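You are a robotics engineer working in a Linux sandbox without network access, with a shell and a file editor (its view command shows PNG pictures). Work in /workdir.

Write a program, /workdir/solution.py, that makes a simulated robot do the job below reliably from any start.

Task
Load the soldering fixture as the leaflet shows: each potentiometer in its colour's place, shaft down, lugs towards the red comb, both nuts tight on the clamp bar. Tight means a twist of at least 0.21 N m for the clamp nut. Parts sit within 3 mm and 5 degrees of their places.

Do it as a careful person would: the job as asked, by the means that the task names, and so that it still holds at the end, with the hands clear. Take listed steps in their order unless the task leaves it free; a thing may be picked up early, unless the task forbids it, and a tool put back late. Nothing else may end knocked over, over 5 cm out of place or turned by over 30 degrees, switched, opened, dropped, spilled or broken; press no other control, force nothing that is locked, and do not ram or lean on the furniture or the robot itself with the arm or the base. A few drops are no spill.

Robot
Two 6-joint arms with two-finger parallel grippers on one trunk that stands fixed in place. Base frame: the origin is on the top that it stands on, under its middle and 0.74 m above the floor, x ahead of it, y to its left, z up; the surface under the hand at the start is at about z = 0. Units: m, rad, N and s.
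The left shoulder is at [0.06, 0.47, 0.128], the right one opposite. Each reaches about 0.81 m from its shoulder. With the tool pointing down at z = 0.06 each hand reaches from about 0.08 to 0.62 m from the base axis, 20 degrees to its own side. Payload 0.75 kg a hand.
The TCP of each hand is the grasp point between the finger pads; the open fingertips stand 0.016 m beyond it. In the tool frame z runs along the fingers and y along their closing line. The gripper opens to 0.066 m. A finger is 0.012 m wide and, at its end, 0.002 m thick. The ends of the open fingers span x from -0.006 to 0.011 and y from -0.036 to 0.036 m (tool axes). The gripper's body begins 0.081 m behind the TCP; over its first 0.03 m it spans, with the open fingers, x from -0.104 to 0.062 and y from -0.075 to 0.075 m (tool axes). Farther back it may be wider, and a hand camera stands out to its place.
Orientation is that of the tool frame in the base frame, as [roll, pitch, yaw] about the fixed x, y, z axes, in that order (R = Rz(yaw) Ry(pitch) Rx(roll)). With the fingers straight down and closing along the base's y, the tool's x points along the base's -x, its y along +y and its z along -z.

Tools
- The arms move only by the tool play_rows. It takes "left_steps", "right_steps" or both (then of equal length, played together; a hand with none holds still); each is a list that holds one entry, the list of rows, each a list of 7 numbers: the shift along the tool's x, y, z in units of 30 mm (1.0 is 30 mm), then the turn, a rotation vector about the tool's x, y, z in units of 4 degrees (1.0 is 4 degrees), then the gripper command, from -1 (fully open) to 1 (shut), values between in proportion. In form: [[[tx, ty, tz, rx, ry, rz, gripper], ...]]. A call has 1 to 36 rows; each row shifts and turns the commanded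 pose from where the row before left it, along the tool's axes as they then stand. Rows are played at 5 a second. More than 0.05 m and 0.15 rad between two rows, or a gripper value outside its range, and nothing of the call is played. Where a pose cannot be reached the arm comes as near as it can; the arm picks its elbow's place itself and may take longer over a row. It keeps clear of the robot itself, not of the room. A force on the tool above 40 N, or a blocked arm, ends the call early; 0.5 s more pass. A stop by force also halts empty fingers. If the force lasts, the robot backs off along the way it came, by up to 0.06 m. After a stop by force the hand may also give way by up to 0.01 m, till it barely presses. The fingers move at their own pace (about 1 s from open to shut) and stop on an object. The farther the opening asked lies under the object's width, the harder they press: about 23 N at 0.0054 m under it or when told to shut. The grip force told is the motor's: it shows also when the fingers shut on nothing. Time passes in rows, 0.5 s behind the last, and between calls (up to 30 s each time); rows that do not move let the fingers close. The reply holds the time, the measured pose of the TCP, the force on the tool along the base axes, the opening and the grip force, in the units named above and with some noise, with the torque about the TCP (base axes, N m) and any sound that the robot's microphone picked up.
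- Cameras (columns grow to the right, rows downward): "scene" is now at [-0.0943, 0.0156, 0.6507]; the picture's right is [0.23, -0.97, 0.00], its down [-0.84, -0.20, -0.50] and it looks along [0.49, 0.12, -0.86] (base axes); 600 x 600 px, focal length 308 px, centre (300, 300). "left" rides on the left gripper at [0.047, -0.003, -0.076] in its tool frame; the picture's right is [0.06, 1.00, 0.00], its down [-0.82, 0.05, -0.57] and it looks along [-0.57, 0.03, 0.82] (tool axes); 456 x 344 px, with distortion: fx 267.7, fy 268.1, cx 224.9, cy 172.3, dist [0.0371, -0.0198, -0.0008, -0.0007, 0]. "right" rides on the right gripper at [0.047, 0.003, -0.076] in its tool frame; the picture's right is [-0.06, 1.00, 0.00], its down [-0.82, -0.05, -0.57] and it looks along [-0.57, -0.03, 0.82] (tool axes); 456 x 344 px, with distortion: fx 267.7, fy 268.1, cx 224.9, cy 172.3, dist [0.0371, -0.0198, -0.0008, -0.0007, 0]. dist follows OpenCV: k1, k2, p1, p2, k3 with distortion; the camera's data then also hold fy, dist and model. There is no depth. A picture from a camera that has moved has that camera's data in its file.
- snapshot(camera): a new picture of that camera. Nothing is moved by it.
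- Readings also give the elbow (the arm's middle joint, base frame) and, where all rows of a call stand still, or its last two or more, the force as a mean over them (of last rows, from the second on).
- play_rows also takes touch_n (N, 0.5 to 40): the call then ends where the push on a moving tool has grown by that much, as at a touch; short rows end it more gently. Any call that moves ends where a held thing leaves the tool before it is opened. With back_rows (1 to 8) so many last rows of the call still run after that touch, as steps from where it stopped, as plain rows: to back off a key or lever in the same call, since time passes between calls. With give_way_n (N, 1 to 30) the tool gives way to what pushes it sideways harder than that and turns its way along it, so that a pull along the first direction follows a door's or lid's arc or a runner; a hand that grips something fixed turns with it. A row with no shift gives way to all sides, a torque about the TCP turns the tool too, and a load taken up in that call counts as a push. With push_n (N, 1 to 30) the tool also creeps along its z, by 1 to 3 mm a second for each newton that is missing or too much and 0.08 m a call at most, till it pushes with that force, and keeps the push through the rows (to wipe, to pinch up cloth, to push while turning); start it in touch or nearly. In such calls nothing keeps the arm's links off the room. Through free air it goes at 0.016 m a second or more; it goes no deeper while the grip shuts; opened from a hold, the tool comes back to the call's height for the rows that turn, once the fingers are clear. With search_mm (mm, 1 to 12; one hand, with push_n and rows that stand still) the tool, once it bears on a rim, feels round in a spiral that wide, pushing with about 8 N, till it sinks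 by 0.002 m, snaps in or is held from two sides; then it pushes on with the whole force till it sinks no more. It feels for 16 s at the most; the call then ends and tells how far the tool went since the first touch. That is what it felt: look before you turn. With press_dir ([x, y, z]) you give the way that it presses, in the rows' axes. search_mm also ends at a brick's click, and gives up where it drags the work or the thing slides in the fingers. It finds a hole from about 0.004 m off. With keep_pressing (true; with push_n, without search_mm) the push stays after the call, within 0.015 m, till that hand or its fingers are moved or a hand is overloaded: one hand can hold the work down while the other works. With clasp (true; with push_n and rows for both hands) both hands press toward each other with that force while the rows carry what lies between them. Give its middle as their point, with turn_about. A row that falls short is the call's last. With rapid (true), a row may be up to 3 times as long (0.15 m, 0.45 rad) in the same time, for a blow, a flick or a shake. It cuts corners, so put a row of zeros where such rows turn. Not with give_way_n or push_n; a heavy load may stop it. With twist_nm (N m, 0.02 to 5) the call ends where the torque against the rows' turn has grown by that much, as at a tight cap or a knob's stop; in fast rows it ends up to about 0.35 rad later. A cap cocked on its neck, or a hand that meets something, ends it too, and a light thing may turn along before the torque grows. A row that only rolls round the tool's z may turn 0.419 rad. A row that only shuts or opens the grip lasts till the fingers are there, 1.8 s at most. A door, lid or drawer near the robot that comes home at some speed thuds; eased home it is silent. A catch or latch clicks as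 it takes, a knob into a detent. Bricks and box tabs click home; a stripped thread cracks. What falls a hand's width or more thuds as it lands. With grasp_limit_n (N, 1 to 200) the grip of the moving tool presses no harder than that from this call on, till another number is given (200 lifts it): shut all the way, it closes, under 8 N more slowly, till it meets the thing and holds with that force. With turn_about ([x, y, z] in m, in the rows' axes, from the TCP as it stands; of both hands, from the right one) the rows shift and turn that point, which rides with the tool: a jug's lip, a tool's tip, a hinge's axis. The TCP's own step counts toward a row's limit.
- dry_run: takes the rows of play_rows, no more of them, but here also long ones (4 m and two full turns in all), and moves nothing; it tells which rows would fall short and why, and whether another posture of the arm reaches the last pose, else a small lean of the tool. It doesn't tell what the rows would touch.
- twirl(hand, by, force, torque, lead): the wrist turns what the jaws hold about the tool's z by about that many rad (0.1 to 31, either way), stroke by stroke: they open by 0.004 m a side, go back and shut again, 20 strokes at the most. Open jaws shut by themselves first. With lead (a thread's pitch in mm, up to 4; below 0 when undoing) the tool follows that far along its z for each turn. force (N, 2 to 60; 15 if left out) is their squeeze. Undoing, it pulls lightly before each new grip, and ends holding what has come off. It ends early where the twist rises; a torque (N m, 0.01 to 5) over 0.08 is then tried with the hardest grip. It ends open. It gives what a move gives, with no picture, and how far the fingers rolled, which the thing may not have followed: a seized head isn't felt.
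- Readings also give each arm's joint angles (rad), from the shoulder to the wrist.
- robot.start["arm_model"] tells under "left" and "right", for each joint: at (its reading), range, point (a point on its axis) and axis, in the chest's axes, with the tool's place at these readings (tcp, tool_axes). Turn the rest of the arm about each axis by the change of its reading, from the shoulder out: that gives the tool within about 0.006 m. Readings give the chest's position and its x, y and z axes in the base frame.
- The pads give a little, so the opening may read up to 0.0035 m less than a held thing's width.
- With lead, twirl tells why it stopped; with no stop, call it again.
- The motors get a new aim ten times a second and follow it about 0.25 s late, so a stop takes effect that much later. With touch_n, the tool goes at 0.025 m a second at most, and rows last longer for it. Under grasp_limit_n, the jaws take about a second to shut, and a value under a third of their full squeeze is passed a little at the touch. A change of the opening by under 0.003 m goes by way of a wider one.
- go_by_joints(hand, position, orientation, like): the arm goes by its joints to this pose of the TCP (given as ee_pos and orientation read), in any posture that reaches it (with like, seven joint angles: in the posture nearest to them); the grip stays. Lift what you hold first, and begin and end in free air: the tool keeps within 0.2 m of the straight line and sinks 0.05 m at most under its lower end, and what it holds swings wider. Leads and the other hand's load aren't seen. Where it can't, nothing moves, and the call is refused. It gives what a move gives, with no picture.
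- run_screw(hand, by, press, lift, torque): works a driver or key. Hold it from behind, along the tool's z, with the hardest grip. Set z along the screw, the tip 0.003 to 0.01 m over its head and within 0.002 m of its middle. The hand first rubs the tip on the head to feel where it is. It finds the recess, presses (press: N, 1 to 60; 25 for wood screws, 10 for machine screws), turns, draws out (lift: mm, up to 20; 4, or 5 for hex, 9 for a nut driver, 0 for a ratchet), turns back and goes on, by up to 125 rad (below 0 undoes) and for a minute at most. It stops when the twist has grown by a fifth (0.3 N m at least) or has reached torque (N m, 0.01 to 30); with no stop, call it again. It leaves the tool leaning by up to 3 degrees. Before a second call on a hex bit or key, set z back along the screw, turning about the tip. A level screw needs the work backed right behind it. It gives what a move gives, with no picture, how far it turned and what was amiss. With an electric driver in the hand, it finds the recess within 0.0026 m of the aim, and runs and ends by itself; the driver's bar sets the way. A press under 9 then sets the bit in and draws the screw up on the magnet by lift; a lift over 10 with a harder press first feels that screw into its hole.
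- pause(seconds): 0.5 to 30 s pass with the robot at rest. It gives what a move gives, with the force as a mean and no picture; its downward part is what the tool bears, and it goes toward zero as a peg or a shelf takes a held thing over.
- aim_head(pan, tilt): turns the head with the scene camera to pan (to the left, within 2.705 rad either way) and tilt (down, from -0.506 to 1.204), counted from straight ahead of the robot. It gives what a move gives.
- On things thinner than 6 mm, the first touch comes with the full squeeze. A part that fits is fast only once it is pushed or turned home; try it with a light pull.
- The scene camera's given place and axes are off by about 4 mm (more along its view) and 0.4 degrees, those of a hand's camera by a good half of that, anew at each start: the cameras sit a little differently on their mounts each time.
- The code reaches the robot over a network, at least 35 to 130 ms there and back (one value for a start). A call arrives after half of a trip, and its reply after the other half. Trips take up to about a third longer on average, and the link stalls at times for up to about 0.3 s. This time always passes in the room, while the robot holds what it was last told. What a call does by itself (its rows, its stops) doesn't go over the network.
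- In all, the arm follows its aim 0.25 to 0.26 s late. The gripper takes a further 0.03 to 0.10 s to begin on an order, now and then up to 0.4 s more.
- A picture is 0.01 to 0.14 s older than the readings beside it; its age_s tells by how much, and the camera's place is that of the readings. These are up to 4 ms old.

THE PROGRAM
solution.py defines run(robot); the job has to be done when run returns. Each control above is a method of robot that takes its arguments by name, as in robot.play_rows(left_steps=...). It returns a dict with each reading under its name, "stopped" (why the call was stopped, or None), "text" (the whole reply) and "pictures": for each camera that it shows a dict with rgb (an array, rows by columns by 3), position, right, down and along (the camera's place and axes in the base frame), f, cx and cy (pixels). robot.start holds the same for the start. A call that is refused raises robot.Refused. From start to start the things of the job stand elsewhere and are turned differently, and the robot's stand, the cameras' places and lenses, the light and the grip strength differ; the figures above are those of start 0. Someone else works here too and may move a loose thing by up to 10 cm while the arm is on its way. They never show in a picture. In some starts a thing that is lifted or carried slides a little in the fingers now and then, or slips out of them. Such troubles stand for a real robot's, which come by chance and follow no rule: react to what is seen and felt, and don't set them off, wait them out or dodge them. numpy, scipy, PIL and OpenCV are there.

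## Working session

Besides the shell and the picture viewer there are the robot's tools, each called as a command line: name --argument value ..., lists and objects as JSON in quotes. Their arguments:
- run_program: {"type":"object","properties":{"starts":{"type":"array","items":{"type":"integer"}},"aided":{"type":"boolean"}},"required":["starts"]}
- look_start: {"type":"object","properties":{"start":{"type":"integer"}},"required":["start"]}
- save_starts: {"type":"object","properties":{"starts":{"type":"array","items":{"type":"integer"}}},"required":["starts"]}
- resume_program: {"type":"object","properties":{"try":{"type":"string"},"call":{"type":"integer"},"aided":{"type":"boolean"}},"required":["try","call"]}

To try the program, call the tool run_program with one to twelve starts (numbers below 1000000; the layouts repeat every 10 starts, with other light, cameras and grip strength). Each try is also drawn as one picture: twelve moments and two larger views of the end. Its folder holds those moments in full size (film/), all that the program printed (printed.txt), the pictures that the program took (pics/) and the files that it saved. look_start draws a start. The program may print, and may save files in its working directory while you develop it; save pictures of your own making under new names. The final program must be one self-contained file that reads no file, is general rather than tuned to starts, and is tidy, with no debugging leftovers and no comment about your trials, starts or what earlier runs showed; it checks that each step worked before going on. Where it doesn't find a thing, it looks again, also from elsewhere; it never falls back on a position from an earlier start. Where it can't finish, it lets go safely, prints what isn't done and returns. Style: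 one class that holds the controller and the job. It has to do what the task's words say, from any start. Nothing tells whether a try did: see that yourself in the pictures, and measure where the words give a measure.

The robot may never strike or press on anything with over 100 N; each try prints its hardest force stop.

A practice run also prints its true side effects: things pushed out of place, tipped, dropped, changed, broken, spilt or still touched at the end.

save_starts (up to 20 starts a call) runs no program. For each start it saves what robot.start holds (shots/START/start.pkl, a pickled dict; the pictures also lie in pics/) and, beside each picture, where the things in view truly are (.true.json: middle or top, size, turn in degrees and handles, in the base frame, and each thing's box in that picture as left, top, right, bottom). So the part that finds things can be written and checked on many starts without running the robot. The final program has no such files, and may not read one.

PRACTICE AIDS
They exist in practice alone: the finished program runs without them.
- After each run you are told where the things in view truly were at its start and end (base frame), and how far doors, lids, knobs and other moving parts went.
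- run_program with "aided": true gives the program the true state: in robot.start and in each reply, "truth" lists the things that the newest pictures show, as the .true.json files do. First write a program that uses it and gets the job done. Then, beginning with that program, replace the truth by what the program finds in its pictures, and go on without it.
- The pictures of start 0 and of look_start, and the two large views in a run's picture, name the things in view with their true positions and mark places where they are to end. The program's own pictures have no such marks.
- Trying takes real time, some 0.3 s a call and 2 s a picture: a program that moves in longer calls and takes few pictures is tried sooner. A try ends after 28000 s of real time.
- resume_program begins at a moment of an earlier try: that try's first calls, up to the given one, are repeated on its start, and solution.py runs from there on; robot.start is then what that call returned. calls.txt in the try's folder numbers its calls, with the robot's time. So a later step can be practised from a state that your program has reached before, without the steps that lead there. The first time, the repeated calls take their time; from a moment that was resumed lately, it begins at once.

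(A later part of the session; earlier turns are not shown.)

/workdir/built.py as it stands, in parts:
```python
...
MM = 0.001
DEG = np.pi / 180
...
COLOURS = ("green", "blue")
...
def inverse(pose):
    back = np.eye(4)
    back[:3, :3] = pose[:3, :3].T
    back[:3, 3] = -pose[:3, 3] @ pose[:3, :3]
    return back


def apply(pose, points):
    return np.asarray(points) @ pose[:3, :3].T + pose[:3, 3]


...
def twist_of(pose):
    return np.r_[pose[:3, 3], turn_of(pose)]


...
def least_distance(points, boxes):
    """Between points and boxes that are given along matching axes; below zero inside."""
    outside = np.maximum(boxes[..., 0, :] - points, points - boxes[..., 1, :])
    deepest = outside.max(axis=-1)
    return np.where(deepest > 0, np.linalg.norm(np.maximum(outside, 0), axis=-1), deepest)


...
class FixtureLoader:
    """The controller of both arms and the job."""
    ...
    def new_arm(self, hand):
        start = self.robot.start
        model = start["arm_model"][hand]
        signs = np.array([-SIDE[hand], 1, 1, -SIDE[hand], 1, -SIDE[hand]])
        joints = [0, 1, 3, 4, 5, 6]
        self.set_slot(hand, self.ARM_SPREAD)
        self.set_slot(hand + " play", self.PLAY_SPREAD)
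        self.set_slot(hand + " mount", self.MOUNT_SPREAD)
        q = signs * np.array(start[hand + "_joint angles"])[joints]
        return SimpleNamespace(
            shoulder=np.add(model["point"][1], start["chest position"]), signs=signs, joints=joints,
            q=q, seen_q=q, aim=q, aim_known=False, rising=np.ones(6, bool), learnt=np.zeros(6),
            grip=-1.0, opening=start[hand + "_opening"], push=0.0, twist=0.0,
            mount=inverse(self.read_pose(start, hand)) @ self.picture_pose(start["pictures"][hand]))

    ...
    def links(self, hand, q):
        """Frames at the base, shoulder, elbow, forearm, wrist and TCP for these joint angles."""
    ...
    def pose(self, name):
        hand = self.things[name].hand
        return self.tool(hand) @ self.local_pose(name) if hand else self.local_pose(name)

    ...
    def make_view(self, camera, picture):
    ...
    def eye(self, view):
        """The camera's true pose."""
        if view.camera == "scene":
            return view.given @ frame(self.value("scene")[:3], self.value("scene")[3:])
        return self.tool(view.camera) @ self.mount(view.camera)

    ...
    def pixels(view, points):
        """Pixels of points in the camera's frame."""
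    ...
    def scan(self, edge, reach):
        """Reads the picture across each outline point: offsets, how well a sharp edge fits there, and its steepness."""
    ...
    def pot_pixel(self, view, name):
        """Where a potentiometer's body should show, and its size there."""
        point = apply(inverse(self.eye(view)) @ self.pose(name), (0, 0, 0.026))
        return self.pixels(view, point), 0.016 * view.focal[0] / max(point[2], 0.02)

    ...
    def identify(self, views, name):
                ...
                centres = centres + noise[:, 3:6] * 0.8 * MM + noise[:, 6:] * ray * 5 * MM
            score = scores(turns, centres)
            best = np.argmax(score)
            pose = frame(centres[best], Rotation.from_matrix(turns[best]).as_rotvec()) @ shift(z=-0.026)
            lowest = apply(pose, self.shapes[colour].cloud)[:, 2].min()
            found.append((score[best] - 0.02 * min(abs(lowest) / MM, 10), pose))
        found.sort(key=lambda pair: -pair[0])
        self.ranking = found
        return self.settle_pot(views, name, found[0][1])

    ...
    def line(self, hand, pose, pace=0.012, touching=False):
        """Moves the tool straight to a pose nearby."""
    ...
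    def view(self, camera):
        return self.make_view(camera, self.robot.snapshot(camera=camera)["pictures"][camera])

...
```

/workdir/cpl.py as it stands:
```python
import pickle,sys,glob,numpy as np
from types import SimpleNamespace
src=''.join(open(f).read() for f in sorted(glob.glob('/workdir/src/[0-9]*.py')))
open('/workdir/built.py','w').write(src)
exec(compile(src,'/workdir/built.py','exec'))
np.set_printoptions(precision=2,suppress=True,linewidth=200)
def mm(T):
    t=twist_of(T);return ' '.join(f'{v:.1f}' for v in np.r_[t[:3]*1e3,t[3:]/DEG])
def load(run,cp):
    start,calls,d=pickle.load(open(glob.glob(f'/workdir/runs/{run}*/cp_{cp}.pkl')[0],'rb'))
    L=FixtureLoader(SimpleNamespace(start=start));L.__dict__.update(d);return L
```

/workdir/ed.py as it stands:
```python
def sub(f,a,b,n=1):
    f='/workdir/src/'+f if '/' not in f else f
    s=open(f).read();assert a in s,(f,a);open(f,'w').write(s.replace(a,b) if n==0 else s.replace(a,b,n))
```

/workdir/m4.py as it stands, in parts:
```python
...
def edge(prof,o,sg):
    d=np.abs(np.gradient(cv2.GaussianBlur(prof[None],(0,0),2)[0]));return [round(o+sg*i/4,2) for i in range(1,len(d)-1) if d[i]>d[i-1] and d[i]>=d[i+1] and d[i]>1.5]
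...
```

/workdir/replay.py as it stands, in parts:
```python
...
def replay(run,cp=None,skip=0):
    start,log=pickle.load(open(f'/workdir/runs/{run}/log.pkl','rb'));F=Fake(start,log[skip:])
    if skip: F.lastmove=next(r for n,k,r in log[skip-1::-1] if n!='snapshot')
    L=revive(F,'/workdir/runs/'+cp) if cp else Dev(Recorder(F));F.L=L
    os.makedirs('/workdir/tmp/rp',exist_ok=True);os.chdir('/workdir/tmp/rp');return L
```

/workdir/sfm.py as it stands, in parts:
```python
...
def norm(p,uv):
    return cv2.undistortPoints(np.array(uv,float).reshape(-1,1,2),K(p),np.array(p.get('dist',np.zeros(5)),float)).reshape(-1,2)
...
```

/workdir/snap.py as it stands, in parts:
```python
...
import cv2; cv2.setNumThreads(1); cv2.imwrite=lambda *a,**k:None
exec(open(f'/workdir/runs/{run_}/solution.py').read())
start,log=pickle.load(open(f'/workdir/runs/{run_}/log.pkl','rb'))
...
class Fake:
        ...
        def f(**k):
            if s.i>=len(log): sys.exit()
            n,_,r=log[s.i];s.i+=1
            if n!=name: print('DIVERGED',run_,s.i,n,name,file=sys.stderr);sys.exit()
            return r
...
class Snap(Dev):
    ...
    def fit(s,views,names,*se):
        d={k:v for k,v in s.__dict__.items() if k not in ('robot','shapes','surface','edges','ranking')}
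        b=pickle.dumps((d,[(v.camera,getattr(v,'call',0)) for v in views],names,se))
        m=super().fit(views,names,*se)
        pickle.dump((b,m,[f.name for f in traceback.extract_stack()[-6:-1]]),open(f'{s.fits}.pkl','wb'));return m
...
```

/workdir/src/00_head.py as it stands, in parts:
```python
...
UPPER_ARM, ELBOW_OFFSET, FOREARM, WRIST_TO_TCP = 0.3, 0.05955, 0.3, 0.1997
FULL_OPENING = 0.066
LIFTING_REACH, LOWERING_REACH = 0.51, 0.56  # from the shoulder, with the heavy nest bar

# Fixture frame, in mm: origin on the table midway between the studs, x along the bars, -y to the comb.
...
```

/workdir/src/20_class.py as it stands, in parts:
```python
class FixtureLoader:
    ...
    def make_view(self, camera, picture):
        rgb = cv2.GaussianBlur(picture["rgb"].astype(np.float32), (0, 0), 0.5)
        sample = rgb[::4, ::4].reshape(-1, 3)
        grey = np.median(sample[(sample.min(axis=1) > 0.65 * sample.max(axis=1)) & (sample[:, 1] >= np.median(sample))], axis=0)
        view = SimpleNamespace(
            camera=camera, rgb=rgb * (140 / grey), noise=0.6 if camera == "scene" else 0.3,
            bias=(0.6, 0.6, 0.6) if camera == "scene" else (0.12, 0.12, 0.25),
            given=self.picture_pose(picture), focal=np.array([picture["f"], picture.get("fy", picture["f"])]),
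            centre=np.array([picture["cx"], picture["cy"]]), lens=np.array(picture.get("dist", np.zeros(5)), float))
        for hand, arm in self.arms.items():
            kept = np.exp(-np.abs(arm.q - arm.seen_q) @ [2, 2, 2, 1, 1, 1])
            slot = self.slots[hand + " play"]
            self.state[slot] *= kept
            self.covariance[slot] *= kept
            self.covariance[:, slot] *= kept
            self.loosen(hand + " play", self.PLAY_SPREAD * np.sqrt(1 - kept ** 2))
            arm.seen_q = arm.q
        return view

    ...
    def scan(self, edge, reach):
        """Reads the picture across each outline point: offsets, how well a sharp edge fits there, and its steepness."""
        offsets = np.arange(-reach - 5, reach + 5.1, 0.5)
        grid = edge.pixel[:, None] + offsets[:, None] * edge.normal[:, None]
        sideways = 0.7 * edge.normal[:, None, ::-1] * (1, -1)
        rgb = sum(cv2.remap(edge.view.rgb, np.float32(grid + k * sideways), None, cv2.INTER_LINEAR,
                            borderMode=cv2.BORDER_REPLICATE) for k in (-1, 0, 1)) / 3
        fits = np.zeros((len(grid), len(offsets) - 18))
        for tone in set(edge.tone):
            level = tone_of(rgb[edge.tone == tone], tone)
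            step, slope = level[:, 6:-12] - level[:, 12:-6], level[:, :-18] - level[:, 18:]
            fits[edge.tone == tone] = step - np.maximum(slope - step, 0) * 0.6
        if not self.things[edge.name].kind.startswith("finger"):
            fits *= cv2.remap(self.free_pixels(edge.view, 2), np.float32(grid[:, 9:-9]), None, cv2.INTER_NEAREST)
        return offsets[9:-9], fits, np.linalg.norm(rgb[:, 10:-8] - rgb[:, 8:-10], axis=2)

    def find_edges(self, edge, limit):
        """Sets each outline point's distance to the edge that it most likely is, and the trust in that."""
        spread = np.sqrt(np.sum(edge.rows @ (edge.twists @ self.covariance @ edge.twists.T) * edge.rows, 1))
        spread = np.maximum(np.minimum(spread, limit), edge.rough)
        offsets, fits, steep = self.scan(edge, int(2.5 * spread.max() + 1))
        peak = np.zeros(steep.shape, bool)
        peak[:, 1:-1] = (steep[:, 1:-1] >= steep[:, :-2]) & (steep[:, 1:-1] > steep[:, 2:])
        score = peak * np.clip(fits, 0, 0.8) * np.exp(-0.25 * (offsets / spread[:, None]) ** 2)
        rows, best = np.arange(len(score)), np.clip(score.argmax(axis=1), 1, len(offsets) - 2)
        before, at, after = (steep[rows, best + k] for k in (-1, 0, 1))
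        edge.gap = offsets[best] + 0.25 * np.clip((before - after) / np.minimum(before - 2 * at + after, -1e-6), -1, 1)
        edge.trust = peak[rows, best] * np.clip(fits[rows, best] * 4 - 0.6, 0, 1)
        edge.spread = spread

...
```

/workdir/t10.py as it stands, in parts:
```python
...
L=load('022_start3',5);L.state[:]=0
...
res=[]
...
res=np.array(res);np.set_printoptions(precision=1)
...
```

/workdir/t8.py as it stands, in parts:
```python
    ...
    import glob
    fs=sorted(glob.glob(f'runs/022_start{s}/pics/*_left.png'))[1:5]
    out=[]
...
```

```bash
cd /workdir; cat >> t10.py <<'E'
print('====')
a=res[(res[:,0]==0)&(res[:,1]==1)];T=np.array([L.links('left',q)[-1] for q in a[:,6:12]]);sh=L.arms['left'].shoulder
from scipy.optimize import least_squares
def dist(p):
    hx,hy,z0,z1,H,R,R2=p
    P=np.array([inverse(t)@np.r_[sh[:2],h*H/1e3,1] for t in T for h in np.linspace(0,1,8)])[:,:3].reshape(len(T),8,3)*1e3
    d=least_distance(P,np.array([[-hx,-hy,z0],[hx,hy,z1]])).min(1)-R
    d2=least_distance(P,np.array([[0,0,-80],[0,0,0.]])).min(1)-R2
    return np.minimum(d,d2)
p0=[32,75,-130,-78,128,90,90];print(np.percentile(dist(p0),[0,5,25,50,75,95,100]))
o=least_squares(dist,p0,loss='soft_l1',f_scale=3,diff_step=.01);print(o.x,np.percentile(dist(o.x),[0,5,25,50,75,95,100]))
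E
python t10.py | sed -n '/====/,$p'
```

```text
====
[-35.2 -22.   -9.3   0.5  10.5  32.5  68.9]
[   7.1   44.  -106.6  -44.2   36.9  136.5  124.1] [-17.7 -11.1  -4.7  -0.1   4.5  19.8  62. ]
```

```bash
cd /workdir; cat >> t10.py <<'E'
print('++++')
d=dist(o.x);k=np.argsort(-d)[:12];print(np.c_[d[k],a[k,5:]])
def dist2(p,T=T):
    x1,a1,d1,r1,x2,d2,r2,x3,d3,r3,H=p
    S=np.array([(x1,a1,d1),(x1,-a1,d1),(x2,0,d2),(x3,0,d3)])/1e3;R=np.array([r1,r1,r2,r3])
    W=(np.einsum('nij,kj->nki',T[:,:3,:3],S)+T[:,None,:3,3])*1e3
    return np.hypot(np.hypot(W[...,0]-60,W[...,1]-470),np.maximum(W[...,2]-H,0))-R
best=None
rng=np.random.default_rng(0)
for i in range(30):
    p=np.array([0,60,-70,110,0,-100,120,0,0,110,80.])+rng.normal(size=11)*20
    o=least_squares(lambda p:dist2(p).min(1),p,loss='soft_l1',f_scale=3)
    if best is None or o.cost<best.cost:best=o
print(best.x,np.percentile(best.fun,[0,5,25,50,75,95,100]),np.bincount(dist2(best.x).argmin(1)))
E
python t10.py | sed -n '/++++/,$p'
```

```text
++++
[[ 62.   45.   -1.9  -0.1   2.6   0.9   1.1   1.7 127.9 260.8  45.1]
 [ 51.8  45.   -0.3   0.    2.6   0.7   1.1   2.  243.4 538.7  25.1]
 [ 46.6  30.   -1.2  -0.5   2.8   0.4   0.3   2.1 163.4 258.   45.1]
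 [ 29.4  30.    0.8  -0.2   2.7  -0.7   0.9   0.8 234.5 513.4  25.1]
 [ 26.   10.   -1.5  -0.4   2.7   0.1   0.7   2.7  91.  292.7  25.1]
 [ 24.2  30.   -0.9  -0.5   2.8  -0.7   0.6  -1.5 118.5 266.3  45.1]
 [ 24.1  45.   -0.3   0.1   2.3  -0.1   1.5   2.2 194.3 408.3  45.1]
 [ 24.1  45.   -1.6   0.1   2.3  -0.1   1.5  -1.2  29.5 325.1  45.1]
 [ 23.3  30.   -2.1  -0.2   2.7   0.6   1.   -1.2  63.2 298.   25.1]
 [ 21.3  20.    0.5  -0.3   2.5   0.    1.3   1.1 193.1 551.1  70.1]
 [ 21.1  30.   -1.5  -0.2   2.5  -0.2   1.4   1.4  23.2 326.6  70.1]
 [ 21.1  45.    1.5  -0.3   2.7  -0.8   1.2  -1.2 209.  584.4  70.1]]
[  -0.8   40.4  -40.9  143.7  -14.6 -122.2  187.8   -2.    -1.   129.1   29.3] [-23.  -12.4  -4.    0.1   4.2  16.3  27.3] [87 92 30 46]
```

```bash
cd /workdir; pgrep -f snap.py; cat tmp/snap?.txt; for d in tmp/snap/*; do echo -n "$d $(ls $d | wc -l); "; done; cp -r src src_022; cat > sn.py <<'E'
"""Offline access to the saved fits: for c in cases(run): L,views=c.load()"""
import pickle,sys,glob,os,functools,numpy as np
from types import SimpleNamespace
src=''.join(open(f).read() for f in sorted(glob.glob('/workdir/'+os.environ.get('SRC','src')+'/[0-9]*.py')))
for a,b in eval(os.environ.get('SUBS','[]')):
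    assert a in src,a
    src=src.replace(a,b)
_b=f'/workdir/tmp/built{os.getpid()}.py';open(_b,'w').write(src)
exec(compile(src,_b,'exec'));cv2.setNumThreads(1)
import atexit;atexit.register(lambda:os.remove(_b))
np.set_printoptions(precision=2,suppress=True,linewidth=200)
def mm(T):
    t=twist_of(T);return ' '.join(f'{v:.1f}' for v in np.r_[t[:3]*1e3,t[3:]/DEG])
@lru_cache(1)
def runlog(run):
    start,log=pickle.load(open(f'/workdir/runs/{run}/log.pkl','rb'));return start,log,FixtureLoader(SimpleNamespace(start=start))
class Case:
    def __init__(s,run,n):
        s.run,s.n=run,n;s.b,s.match,s.stack=pickle.load(open(f'/workdir/tmp/snap/{run}/{n}.pkl','rb'))
        s.d,s.cams,s.names,s.searches=pickle.loads(s.b)
    def load(s):
        start,log,L=runlog(s.run);d=pickle.loads(s.b)[0]
        L.__dict__.update(pickle.loads(s.b)[0])
        views=[L.make_view(c,(log[k-1][2] if k else start)['pictures'][c]) for c,k in s.cams]
        L.__dict__.update(d);return L,views
def cases(run):
    return [Case(run,n) for n in sorted(int(f[:-4]) for f in os.listdir(f'/workdir/tmp/snap/{run}') if f[0].isdigit())]
RUNS=[f'022_start{s}' for s in range(1,11)]
def shown(view): return (255*(view.rgb.clip(0,255)/255)**0.7).astype(np.uint8)[...,::-1]
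def crop(L,view,name,half=45,sc=4,edges=None,label=''):
    p=L.pot_pixel(view,name)[0] if isinstance(name,str) else np.array(name,float)
    im=cv2.resize(cv2.getRectSubPix(shown(view),(2*half,2*half),tuple(p)),None,fx=sc,fy=sc,interpolation=cv2.INTER_CUBIC)
    for e in edges or ():
        if e.view is view:
            for i,q in enumerate(e.pixel):
                ok=not hasattr(e,'trust') or e.trust[i]>0.2 and abs(e.miss[i])<e.rough[i]
                cv2.circle(im,tuple(np.int32(((q-p+half)*sc-.5)*16).tolist()),20,(0,255,0) if ok else (0,0,255),-1,cv2.LINE_AA,4)
    cv2.putText(im,label,(3,14),0,0.45,(0,255,255),1);return im
def sheet(ims,cols,f='/workdir/tmp.jpg'):
    ims=list(ims)
    while len(ims)%cols: ims.append(ims[0]*0)
    cv2.imwrite(f,np.vstack([np.hstack(ims[i:i+cols]) for i in range(0,len(ims),cols)]))
E
cat > t11.py <<'E'
from sn import *
# mean rectified pictures of upright pots, at several heights
acc={z:0 for z in (32,21.5)};n=0
g=np.arange(-24,24,0.1);X,Y=np.meshgrid(g,g);data=[]
for run in RUNS:
  if not os.path.exists(f'tmp/snap/{run}/30.pkl'): continue
  for c in cases(run):
    if 'confirm' in c.stack and c.searches[-1] and c.searches[-1][0].startswith(COLOURS):
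        name=c.searches[-1][0];L,V=c.load();m=L.fit(V,c.names,*c.searches)
        P=L.pose(name)
        if P[2,2]<0.999 or m.get(name,0)<0.75 or (run=='022_start5' and name=='green 3'): continue
        o=(inverse(P)@L.eye(V[0]))[:3,3];data.append((run,c.n,name,o))
        if o[1]<-0.02:
            for z in acc:
                px=np.float32(L.pixels(V[0],apply(inverse(L.eye(V[0]))@P,np.stack([X,Y,X*0+z],-1)*MM)))
                acc[z]=acc[z]+cv2.remap(V[0].rgb,px,None,cv2.INTER_CUBIC)
            n+=1
print(n,len(data));pickle.dump(data,open('tmp/up.pkl','wb'))
ims=[cv2.resize(np.uint8((a/n*1.3).clip(0,255))[...,::-1],None,fx=2,fy=2) for a in acc.values()]
for im in ims:
    for k in range(0,48,4): cv2.line(im,(k*20,0),(k*20,15),(0,255,255));cv2.line(im,(0,k*20),(15,k*20),(0,255,255));cv2.putText(im,str(k-24),(18,k*20+4),0,.4,(0,255,255));cv2.putText(im,str(k-24),(k*20-6,28),0,.4,(0,255,255))
sheet(ims,2)
E
python t11.py
```

```text
tmp/snap/022_start1 124; tmp/snap/022_start10 162; tmp/snap/022_start2 73; tmp/snap/022_start3 35; tmp/snap/022_start4 74; tmp/snap/022_start5 194; tmp/snap/022_start6 130; tmp/snap/022_start7 76; tmp/snap/022_start8 118; tmp/snap/022_start9 89; 6 32
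```

View /workdir/tmp.jpg

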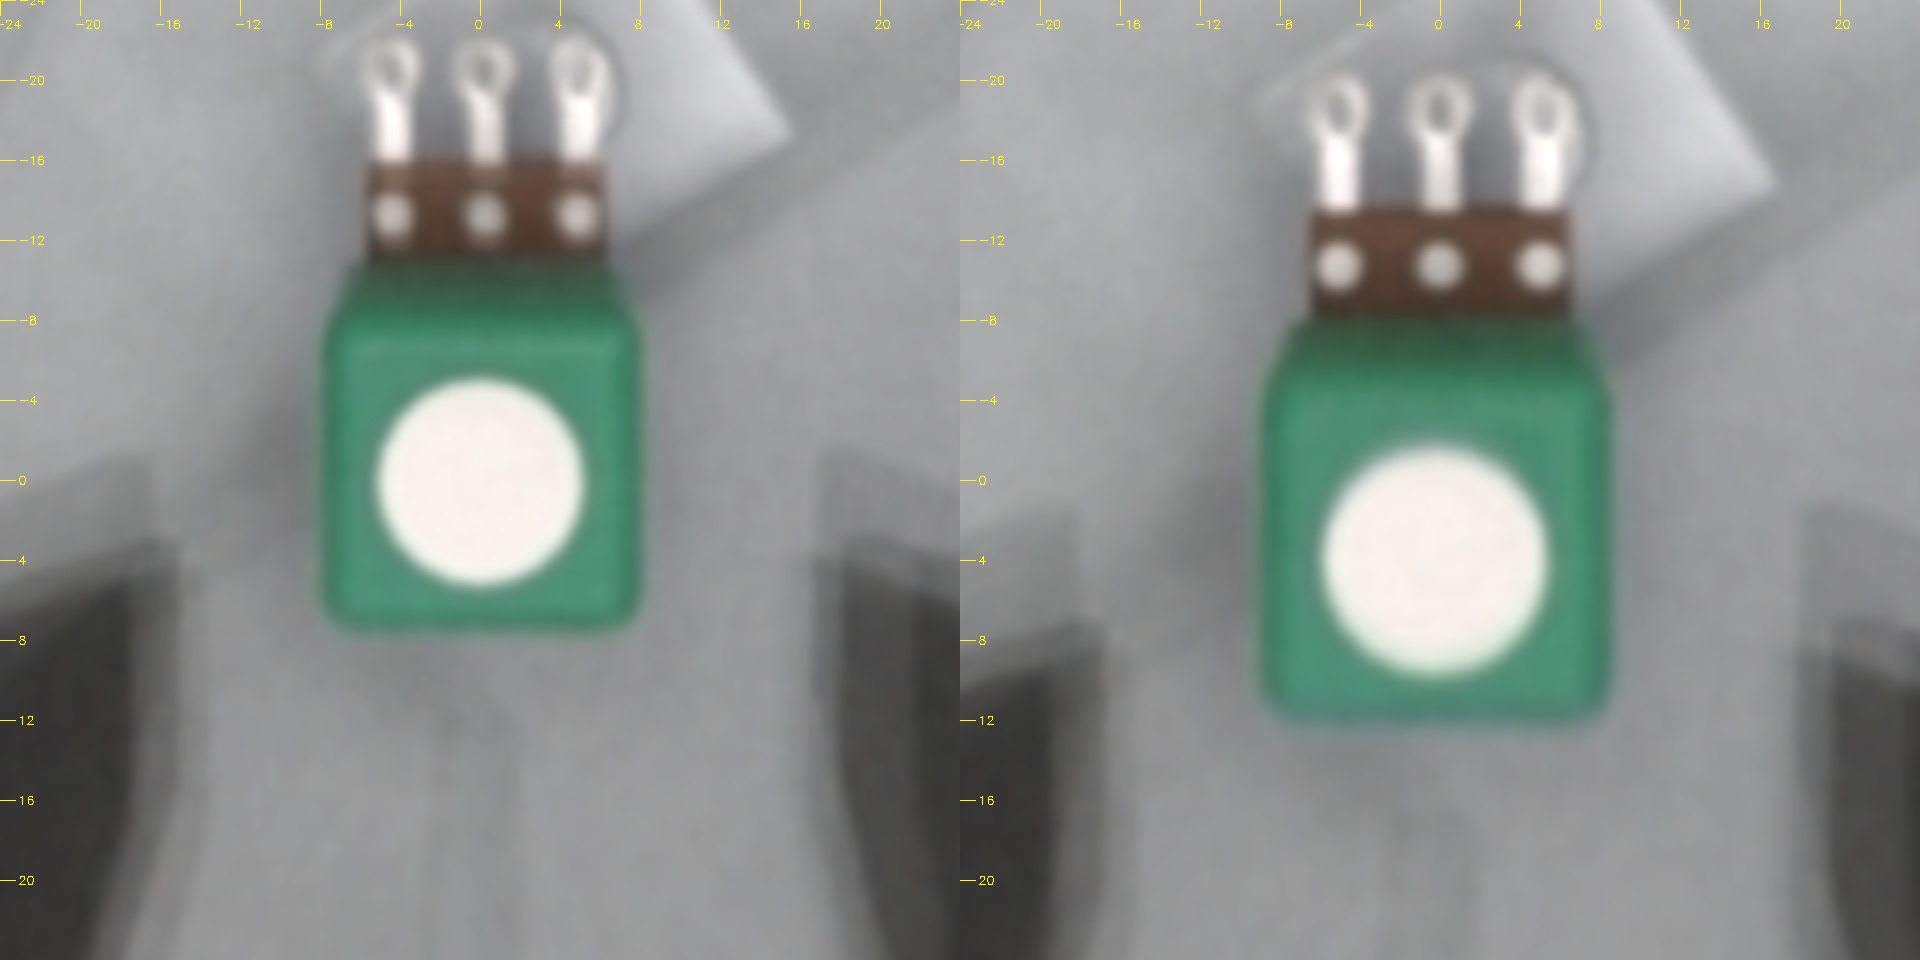

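```bash
cd /workdir; python - <<'E'
from ed import sub
sub('20_class.py','''        view = SimpleNamespace(
            camera=camera, rgb=rgb * (140 / grey), noise''','''        light = cv2.GaussianBlur(np.float32(picture["rgb"] / grey) ** GAMMA, (0, 0), 0.5)
        view = SimpleNamespace(
            camera=camera, rgb=rgb * (140 / grey), light=light, noise''')
sub('20_class.py','''        rgb = sum(cv2.remap(edge.view.rgb, np.float32(grid + k * sideways), None, cv2.INTER_LINEAR,
                            borderMode=cv2.BORDER_REPLICATE) for k in (-1, 0, 1)) / 3
''','''        light = sum(cv2.remap(edge.view.light, np.float32(grid + k * sideways), None, cv2.INTER_LINEAR,
                              borderMode=cv2.BORDER_REPLICATE) for k in (-1, 0, 1)) / 3
        rgb = 140 * light ** (1 / GAMMA)
''')
sub('20_class.py','np.linalg.norm(rgb[:, 10:-8] - rgb[:, 8:-10], axis=2)','np.linalg.norm(light[:, 10:-8] - light[:, 8:-10], axis=2)')
sub('00_head.py','FULL_OPENING = 0.066\n','FULL_OPENING = 0.066\nGAMMA = 2.2  # the cameras blur in linear light, so that is where an edge lies true\n')
E
cat > t12.py <<'E'
from sn import *
# residual statistics of the edges, by kind/tone and by brightness ratio
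rows=[];shares={}
for run in RUNS[int(sys.argv[1])::int(sys.argv[2])]:
  for c in cases(run)[::int(sys.argv[3])]:
    if 'look' not in c.stack or c.stack[-1]=='settle_pot': continue
    L,V=c.load();m=L.fit(V,c.names,*c.searches)
    for n,x in m.items(): shares.setdefault((L.things[n].kind.replace('blue','green'),bool(L.things[n].hand),V[0].camera=='scene'),[]).append(x)
    for e in L.edges:
        if e.view.camera=='scene' or not hasattr(e,'miss'): continue
        s=lambda k:cv2.remap(e.view.rgb,np.float32(e.pixel+k*e.normal)[None],None,cv2.INTER_LINEAR)[0].mean(1)
        r=np.log((s(2.5)+5)/(s(-2.5)+5));ok=(e.trust>0.3)&(abs(e.miss)<2)
        rows+=[(L.things[e.name].kind.replace('blue','green')+' '+t.replace('blue','green'),a,b) for t,a,b in zip(e.tone[ok],r[ok],e.miss[ok])]
K=np.array([r[0] for r in rows]);R=np.array([r[1:] for r in rows])
for k in sorted(set(K)):
    a=R[K==k];out=f'{k:14s} {len(a):6d} sd {a[:,1].std():.2f} |'
    for lo,hi in((-9,-1),(-1,-.4),(-.4,.4),(.4,1),(1,9)):
        b=a[(a[:,0]>lo)&(a[:,0]<hi),1];out+=f' {np.median(b):5.2f}' if len(b)>30 else '    --'
    print(out)
for k,v in sorted(shares.items()): print(k,len(v),np.percentile(v,[0,10,50]))
E
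export OMP_NUM_THREADS=1 OPENBLAS_NUM_THREADS=1
time (SRC=src_022 python t12.py 0 2 3 > tmp/a.txt & python t12.py 0 2 3 > tmp/b.txt; wait); paste -d'\n' tmp/a.txt tmp/b.txt
```

```text
clamp dark        127 sd 0.23 |    --    --    -- -0.16 -0.19
clamp dark        128 sd 0.21 |    --    --    --  0.04  0.15
clamp orange     2624 sd 0.19 |    -- -0.16 -0.23 -0.29 -0.32
clamp orange     1921 sd 0.24 |    --    -- -0.12 -0.02    --
comb dark         241 sd 0.57 |    --    --    --    --  0.03
comb dark         116 sd 0.61 |    --    --    --    --  0.31
comb red         5163 sd 0.62 |    -- -0.10  0.03 -0.14 -0.11
comb red         2831 sd 0.61 |    -- -0.08  0.25  0.14  0.17
green green      3882 sd 0.34 |    --  0.52  0.11  0.09 -0.02
green green      3181 sd 0.32 |    --  0.44  0.20  0.23  0.17
green pale       2991 sd 0.36 |  0.62  0.54  0.17    --    --
green pale       2979 sd 0.30 |  0.44  0.33  0.02    --    --
nest dark       10657 sd 0.40 |    --    -- -0.07 -0.13 -0.15
nest dark       10092 sd 0.39 |    --    --  0.06  0.13  0.29
nut dark         2106 sd 0.42 |    --    --  0.13  0.01 -0.20
nut dark         1893 sd 0.31 |    --    --  0.25  0.27  0.18
plate dark       9728 sd 0.38 |    --    --  0.38 -0.09 -0.34
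plate dark       9575 sd 0.35 |    --    --  0.46  0.08 -0.02
rack wood        2520 sd 0.32 |    --  0.30  0.15 -0.12    --
rack wood        2267 sd 0.30 |    --    --  0.14  0.03    --
('clamp', False, False) 43 [0.72 0.87 0.96]
('clamp', False, False) 43 [0.21 0.45 0.78]
('clamp', False, True) 15 [0.89 0.94 0.97]
('clamp', False, True) 15 [0.8  0.92 0.97]
('comb', False, False) 31 [0.31 0.73 0.87]
('comb', False, False) 31 [0.12 0.35 0.65]
('comb', False, True) 9 [0.46 0.51 0.7 ]
('comb', False, True) 9 [0.36 0.37 0.61]
('comb', True, False) 9 [0.6  0.61 0.7 ]
('comb', True, False) 9 [0.35 0.38 0.6 ]
('green', False, False) 154 [0.06 0.54 0.81]
('green', False, False) 154 [0.06 0.52 0.74]
('green', True, False) 14 [0.   0.56 0.8 ]
('green', True, False) 14 [0.   0.57 0.68]
('nest', False, False) 59 [0.5  0.72 0.89]
('nest', False, False) 59 [0.5  0.69 0.81]
('nest', False, True) 15 [0.41 0.41 0.45]
('nest', False, True) 15 [0.39 0.39 0.43]
('nest', True, False) 6 [0.9  0.9  0.91]
('nest', True, False) 6 [0.86 0.87 0.89]
('nut', False, False) 78 [0.27 0.66 0.95]
('nut', False, False) 78 [0.1  0.55 0.88]
('nut', False, True) 30 [0.95 0.99 1.  ]
('nut', False, True) 30 [0.94 0.95 1.  ]
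('plate', False, False) 78 [0.35 0.81 0.97]
('plate', False, False) 78 [0.29 0.75 0.95]
('plate', False, True) 15 [0.89 0.91 0.97]
('plate', False, True) 15 [0.86 0.9  0.96]
('rack', False, False) 38 [0.49 0.8  0.95]
('rack', False, False) 38 [0.44 0.69 0.92]
('rack', False, True) 15 [0.98 0.98 0.98]
('rack', False, True) 15 [0.94 0.96 0.98]
real	0m29.510s
user	0m55.977s
sys	0m0.708s
```

```bash
cd /workdir; cat > t13.py <<'E'
from sn import *
# t13 run n name : profile across the edges
run,n,name=sys.argv[1],int(sys.argv[2]),sys.argv[3]
c=Case(run,n);L,V=c.load();L.MATCH=0;m=L.fit(V,c.names,*c.searches);print(c.match,m)
e=next(e for e in L.edges if e.name==name)
o,f,s=L.scan(e,3)
for i in range(0,len(e.pixel),len(e.pixel)//6): print(e.tone[i],e.pixel[i],'miss',e.miss[i].round(2),e.trust[i].round(2),'\n  ',f[i],'\n  ',s[i])
im=cv2.resize(shown(V[0]),None,fx=3,fy=3,interpolation=cv2.INTER_CUBIC)
for e in L.edges:
    if e.view is V[0]:
        for i,p in enumerate(e.pixel): cv2.circle(im,tuple(np.int32(((p+.5)*3-.5)*16).tolist()),16,(0,255,0) if e.trust[i]>.2 and abs(e.miss[i])<1 else (0,0,255) if e.trust[i]>.2 else (255,0,0),-1,cv2.LINE_AA,4)
cv2.imwrite('tmp.jpg',im)
E
python t13.py 022_start5 58 clamp
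```

```text
{'plate': np.float64(1.0), 'nest': np.float64(0.9615384615384616), 'comb': np.float64(0.9411764705882353), 'clamp': np.float64(0.968), 'nut 9': np.float64(1.0)} {'plate': np.float64(1.0), 'nest': np.float64(0.9423076923076923), 'comb': np.float64(0.35294117647058826), 'clamp': np.float64(0.64), 'nut 9': np.float64(1.0)}
orange [205.1  271.64] miss -0.19 0.0 
   [-0.    0.09  0.19  0.24  0.27  0.25  0.17  0.05 -0.07 -0.14 -0.19 -0.21 -0.19 -0.15 -0.1 ] 
   [0.03 0.02 0.02 0.05 0.13 0.21 0.26 0.27 0.23 0.18 0.15 0.13 0.12 0.12 0.12]
orange [165.52 256.55] miss -0.08 0.0 
   [-0.07  0.15  0.35  0.46  0.53  0.5   0.35  0.14 -0.07 -0.21 -0.3  -0.32 -0.29 -0.22 -0.13] 
   [0.03 0.03 0.02 0.04 0.12 0.21 0.28 0.31 0.25 0.17 0.13 0.12 0.13 0.14 0.14]
orange [130.76 243.41] miss -0.07 0.06 
   [-0.11  0.11  0.33  0.48  0.56  0.51  0.37  0.16 -0.04 -0.19 -0.28 -0.3  -0.27 -0.21 -0.14] 
   [0.03 0.02 0.02 0.05 0.12 0.2  0.27 0.29 0.25 0.19 0.16 0.15 0.15 0.15 0.14]
orange [182.7  286.36] miss 0.01 1.0 
   [-0.2  -0.11  0.04  0.19  0.33  0.44  0.46  0.42  0.29  0.14 -0.02 -0.16 -0.23 -0.27 -0.26] 
   [0.03 0.07 0.09 0.12 0.17 0.24 0.31 0.34 0.31 0.25 0.19 0.12 0.07 0.04 0.03]
orange [145.27 273.28] miss 0.19 1.0 
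   [-0.25 -0.19 -0.06  0.1   0.26  0.39  0.45  0.44  0.36  0.22  0.07 -0.09 -0.19 -0.26 -0.27] 
   [0.01 0.03 0.06 0.11 0.17 0.23 0.29 0.34 0.33 0.29 0.23 0.16 0.09 0.05 0.03]
orange [106.02 259.7 ] miss 0.09 1.0 
   [-0.23 -0.15 -0.02  0.13  0.3   0.41  0.47  0.44  0.34  0.2   0.03 -0.12 -0.23 -0.28 -0.28] 
   [0.02 0.04 0.08 0.13 0.19 0.24 0.3  0.33 0.32 0.28 0.2  0.13 0.08 0.03 0.01]
dark [194.12 283.36] miss -0.06 1.0 
   [-2.21 -1.76 -0.74  0.03  0.69  1.21  1.49  1.43  0.99  0.42 -0.26 -1.17 -1.73 -1.85 -1.51] 
   [0.39 0.27 0.14 0.01 0.15 0.34 0.51 0.57 0.46 0.23 0.12 0.41 0.5  0.43 0.29]
```

```bash
cd /workdir; python - <<'E'
from ed import sub
sub('20_class.py','''        light = cv2.GaussianBlur(np.float32(picture["rgb"] / grey) ** GAMMA, (0, 0), 0.5)
        view = SimpleNamespace(
            camera=camera, rgb=rgb * (140 / grey), light=light, noise''','''        view = SimpleNamespace(
            camera=camera, rgb=rgb * (140 / grey), noise''')
sub('20_class.py','''        light = sum(cv2.remap(edge.view.light, np.float32(grid + k * sideways), None, cv2.INTER_LINEAR,
                              borderMode=cv2.BORDER_REPLICATE) for k in (-1, 0, 1)) / 3
        rgb = 140 * light ** (1 / GAMMA)
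''','''        rgb = sum(cv2.remap(edge.view.rgb, np.float32(grid + k * sideways), None, cv2.INTER_LINEAR,
                            borderMode=cv2.BORDER_REPLICATE) for k in (-1, 0, 1)) / 3
        light = (rgb / 140) ** GAMMA
''')
sub('20_class.py','''        score = peak * np.clip(fits, 0, 0.8)''','''        fits = cv2.dilate(fits, np.ones((1, DIL)))
        score = peak * np.clip(fits, 0, 0.8)''')
sub('00_head.py','GAMMA = 2.2 ','DIL = 3\nGAMMA = 1.6 ')
E
export OMP_NUM_THREADS=1 OPENBLAS_NUM_THREADS=1
(python t12.py 0 2 3 > tmp/b.txt & SUBS="[('DIL = 3','DIL = 5')]" python t12.py 0 2 3 > tmp/c.txt; wait); paste -d'\n' tmp/a.txt tmp/b.txt tmp/c.txt | grep -v "True) 15\|True) 30\|dark   *1[0-9][0-9] "
```

```text
clamp orange     2624 sd 0.19 |    -- -0.16 -0.23 -0.29 -0.32
clamp orange     2769 sd 0.22 |    -- -0.50 -0.17 -0.08 -0.06
clamp orange     2797 sd 0.23 |    -- -0.47 -0.17 -0.08 -0.05
comb dark         241 sd 0.57 |    --    --    --    --  0.03
comb dark         238 sd 0.59 |    --    --    --    --  0.31
comb dark         237 sd 0.60 |    --    --    --    --  0.34
comb red         5163 sd 0.62 |    -- -0.10  0.03 -0.14 -0.11
comb red         5212 sd 0.62 |    -- -0.22  0.05  0.03  0.06
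comb red         5662 sd 0.62 |    -- -0.23  0.04  0.03  0.04
green green      3882 sd 0.34 |    --  0.52  0.11  0.09 -0.02
green green      4175 sd 0.32 |    --  0.45  0.17  0.20  0.16
green green      4414 sd 0.33 |    --  0.42  0.17  0.20  0.16
green pale       2991 sd 0.36 |  0.62  0.54  0.17    --    --
green pale       3140 sd 0.30 |  0.63  0.40  0.05    --    --
green pale       3177 sd 0.30 |  0.62  0.39  0.04    --    --
nest dark       10657 sd 0.40 |    --    -- -0.07 -0.13 -0.15
nest dark       10680 sd 0.39 |    --    --  0.02  0.03  0.15
nest dark       10710 sd 0.39 |    --    --  0.02  0.03  0.15
nut dark         2106 sd 0.42 |    --    --  0.13  0.01 -0.20
nut dark         2034 sd 0.38 |    --    --  0.22  0.19  0.06
nut dark         2039 sd 0.38 |    --    --  0.26  0.18  0.07
plate dark       9728 sd 0.38 |    --    --  0.38 -0.09 -0.34
plate dark       9756 sd 0.36 |    --    --  0.48  0.03 -0.11
plate dark       9761 sd 0.37 |    --    --  0.48  0.03 -0.10
rack wood        2520 sd 0.32 |    --  0.30  0.15 -0.12    --
rack wood        2658 sd 0.32 |    --  0.07  0.16 -0.01    --
rack wood        2747 sd 0.34 |    --  0.07  0.16 -0.01    --
('clamp', False, False) 43 [0.72 0.87 0.96]
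('clamp', False, False) 43 [0.77 0.94 0.98]
('clamp', False, False) 43 [0.78 0.94 0.98]
('comb', False, False) 31 [0.31 0.73 0.87]
('comb', False, False) 31 [0.34 0.65 0.85]
('comb', False, False) 31 [0.35 0.71 0.85]
('comb', False, True) 9 [0.46 0.51 0.7 ]
('comb', False, True) 9 [0.62 0.66 0.81]
('comb', False, True) 9 [0.67 0.71 0.82]
('comb', True, False) 9 [0.6  0.61 0.7 ]
('comb', True, False) 9 [0.64 0.65 0.77]
('comb', True, False) 9 [0.74 0.77 0.81]
('green', False, False) 154 [0.06 0.54 0.81]
('green', False, False) 154 [0.19 0.63 0.87]
('green', False, False) 154 [0.25 0.68 0.9 ]
('green', True, False) 14 [0.   0.56 0.8 ]
('green', True, False) 14 [0.   0.75 0.88]
('green', True, False) 14 [0.   0.75 0.93]
('nest', False, False) 59 [0.5  0.72 0.89]
('nest', False, False) 59 [0.5  0.74 0.9 ]
('nest', False, False) 59 [0.6  0.74 0.9 ]
('nest', True, False) 6 [0.9  0.9  0.91]
('nest', True, False) 6 [0.91 0.91 0.92]
('nest', True, False) 6 [0.92 0.92 0.93]
('nut', False, False) 78 [0.27 0.66 0.95]
('nut', False, False) 78 [0.25 0.6  0.92]
('nut', False, False) 78 [0.2  0.6  0.92]
('plate', False, False) 78 [0.35 0.81 0.97]
('plate', False, False) 78 [0.35 0.79 0.98]
('plate', False, False) 78 [0.35 0.75 0.98]
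('rack', False, False) 38 [0.49 0.8  0.95]
('rack', False, False) 38 [0.53 0.87 0.97]
('rack', False, False) 38 [0.57 0.88 0.97]
```

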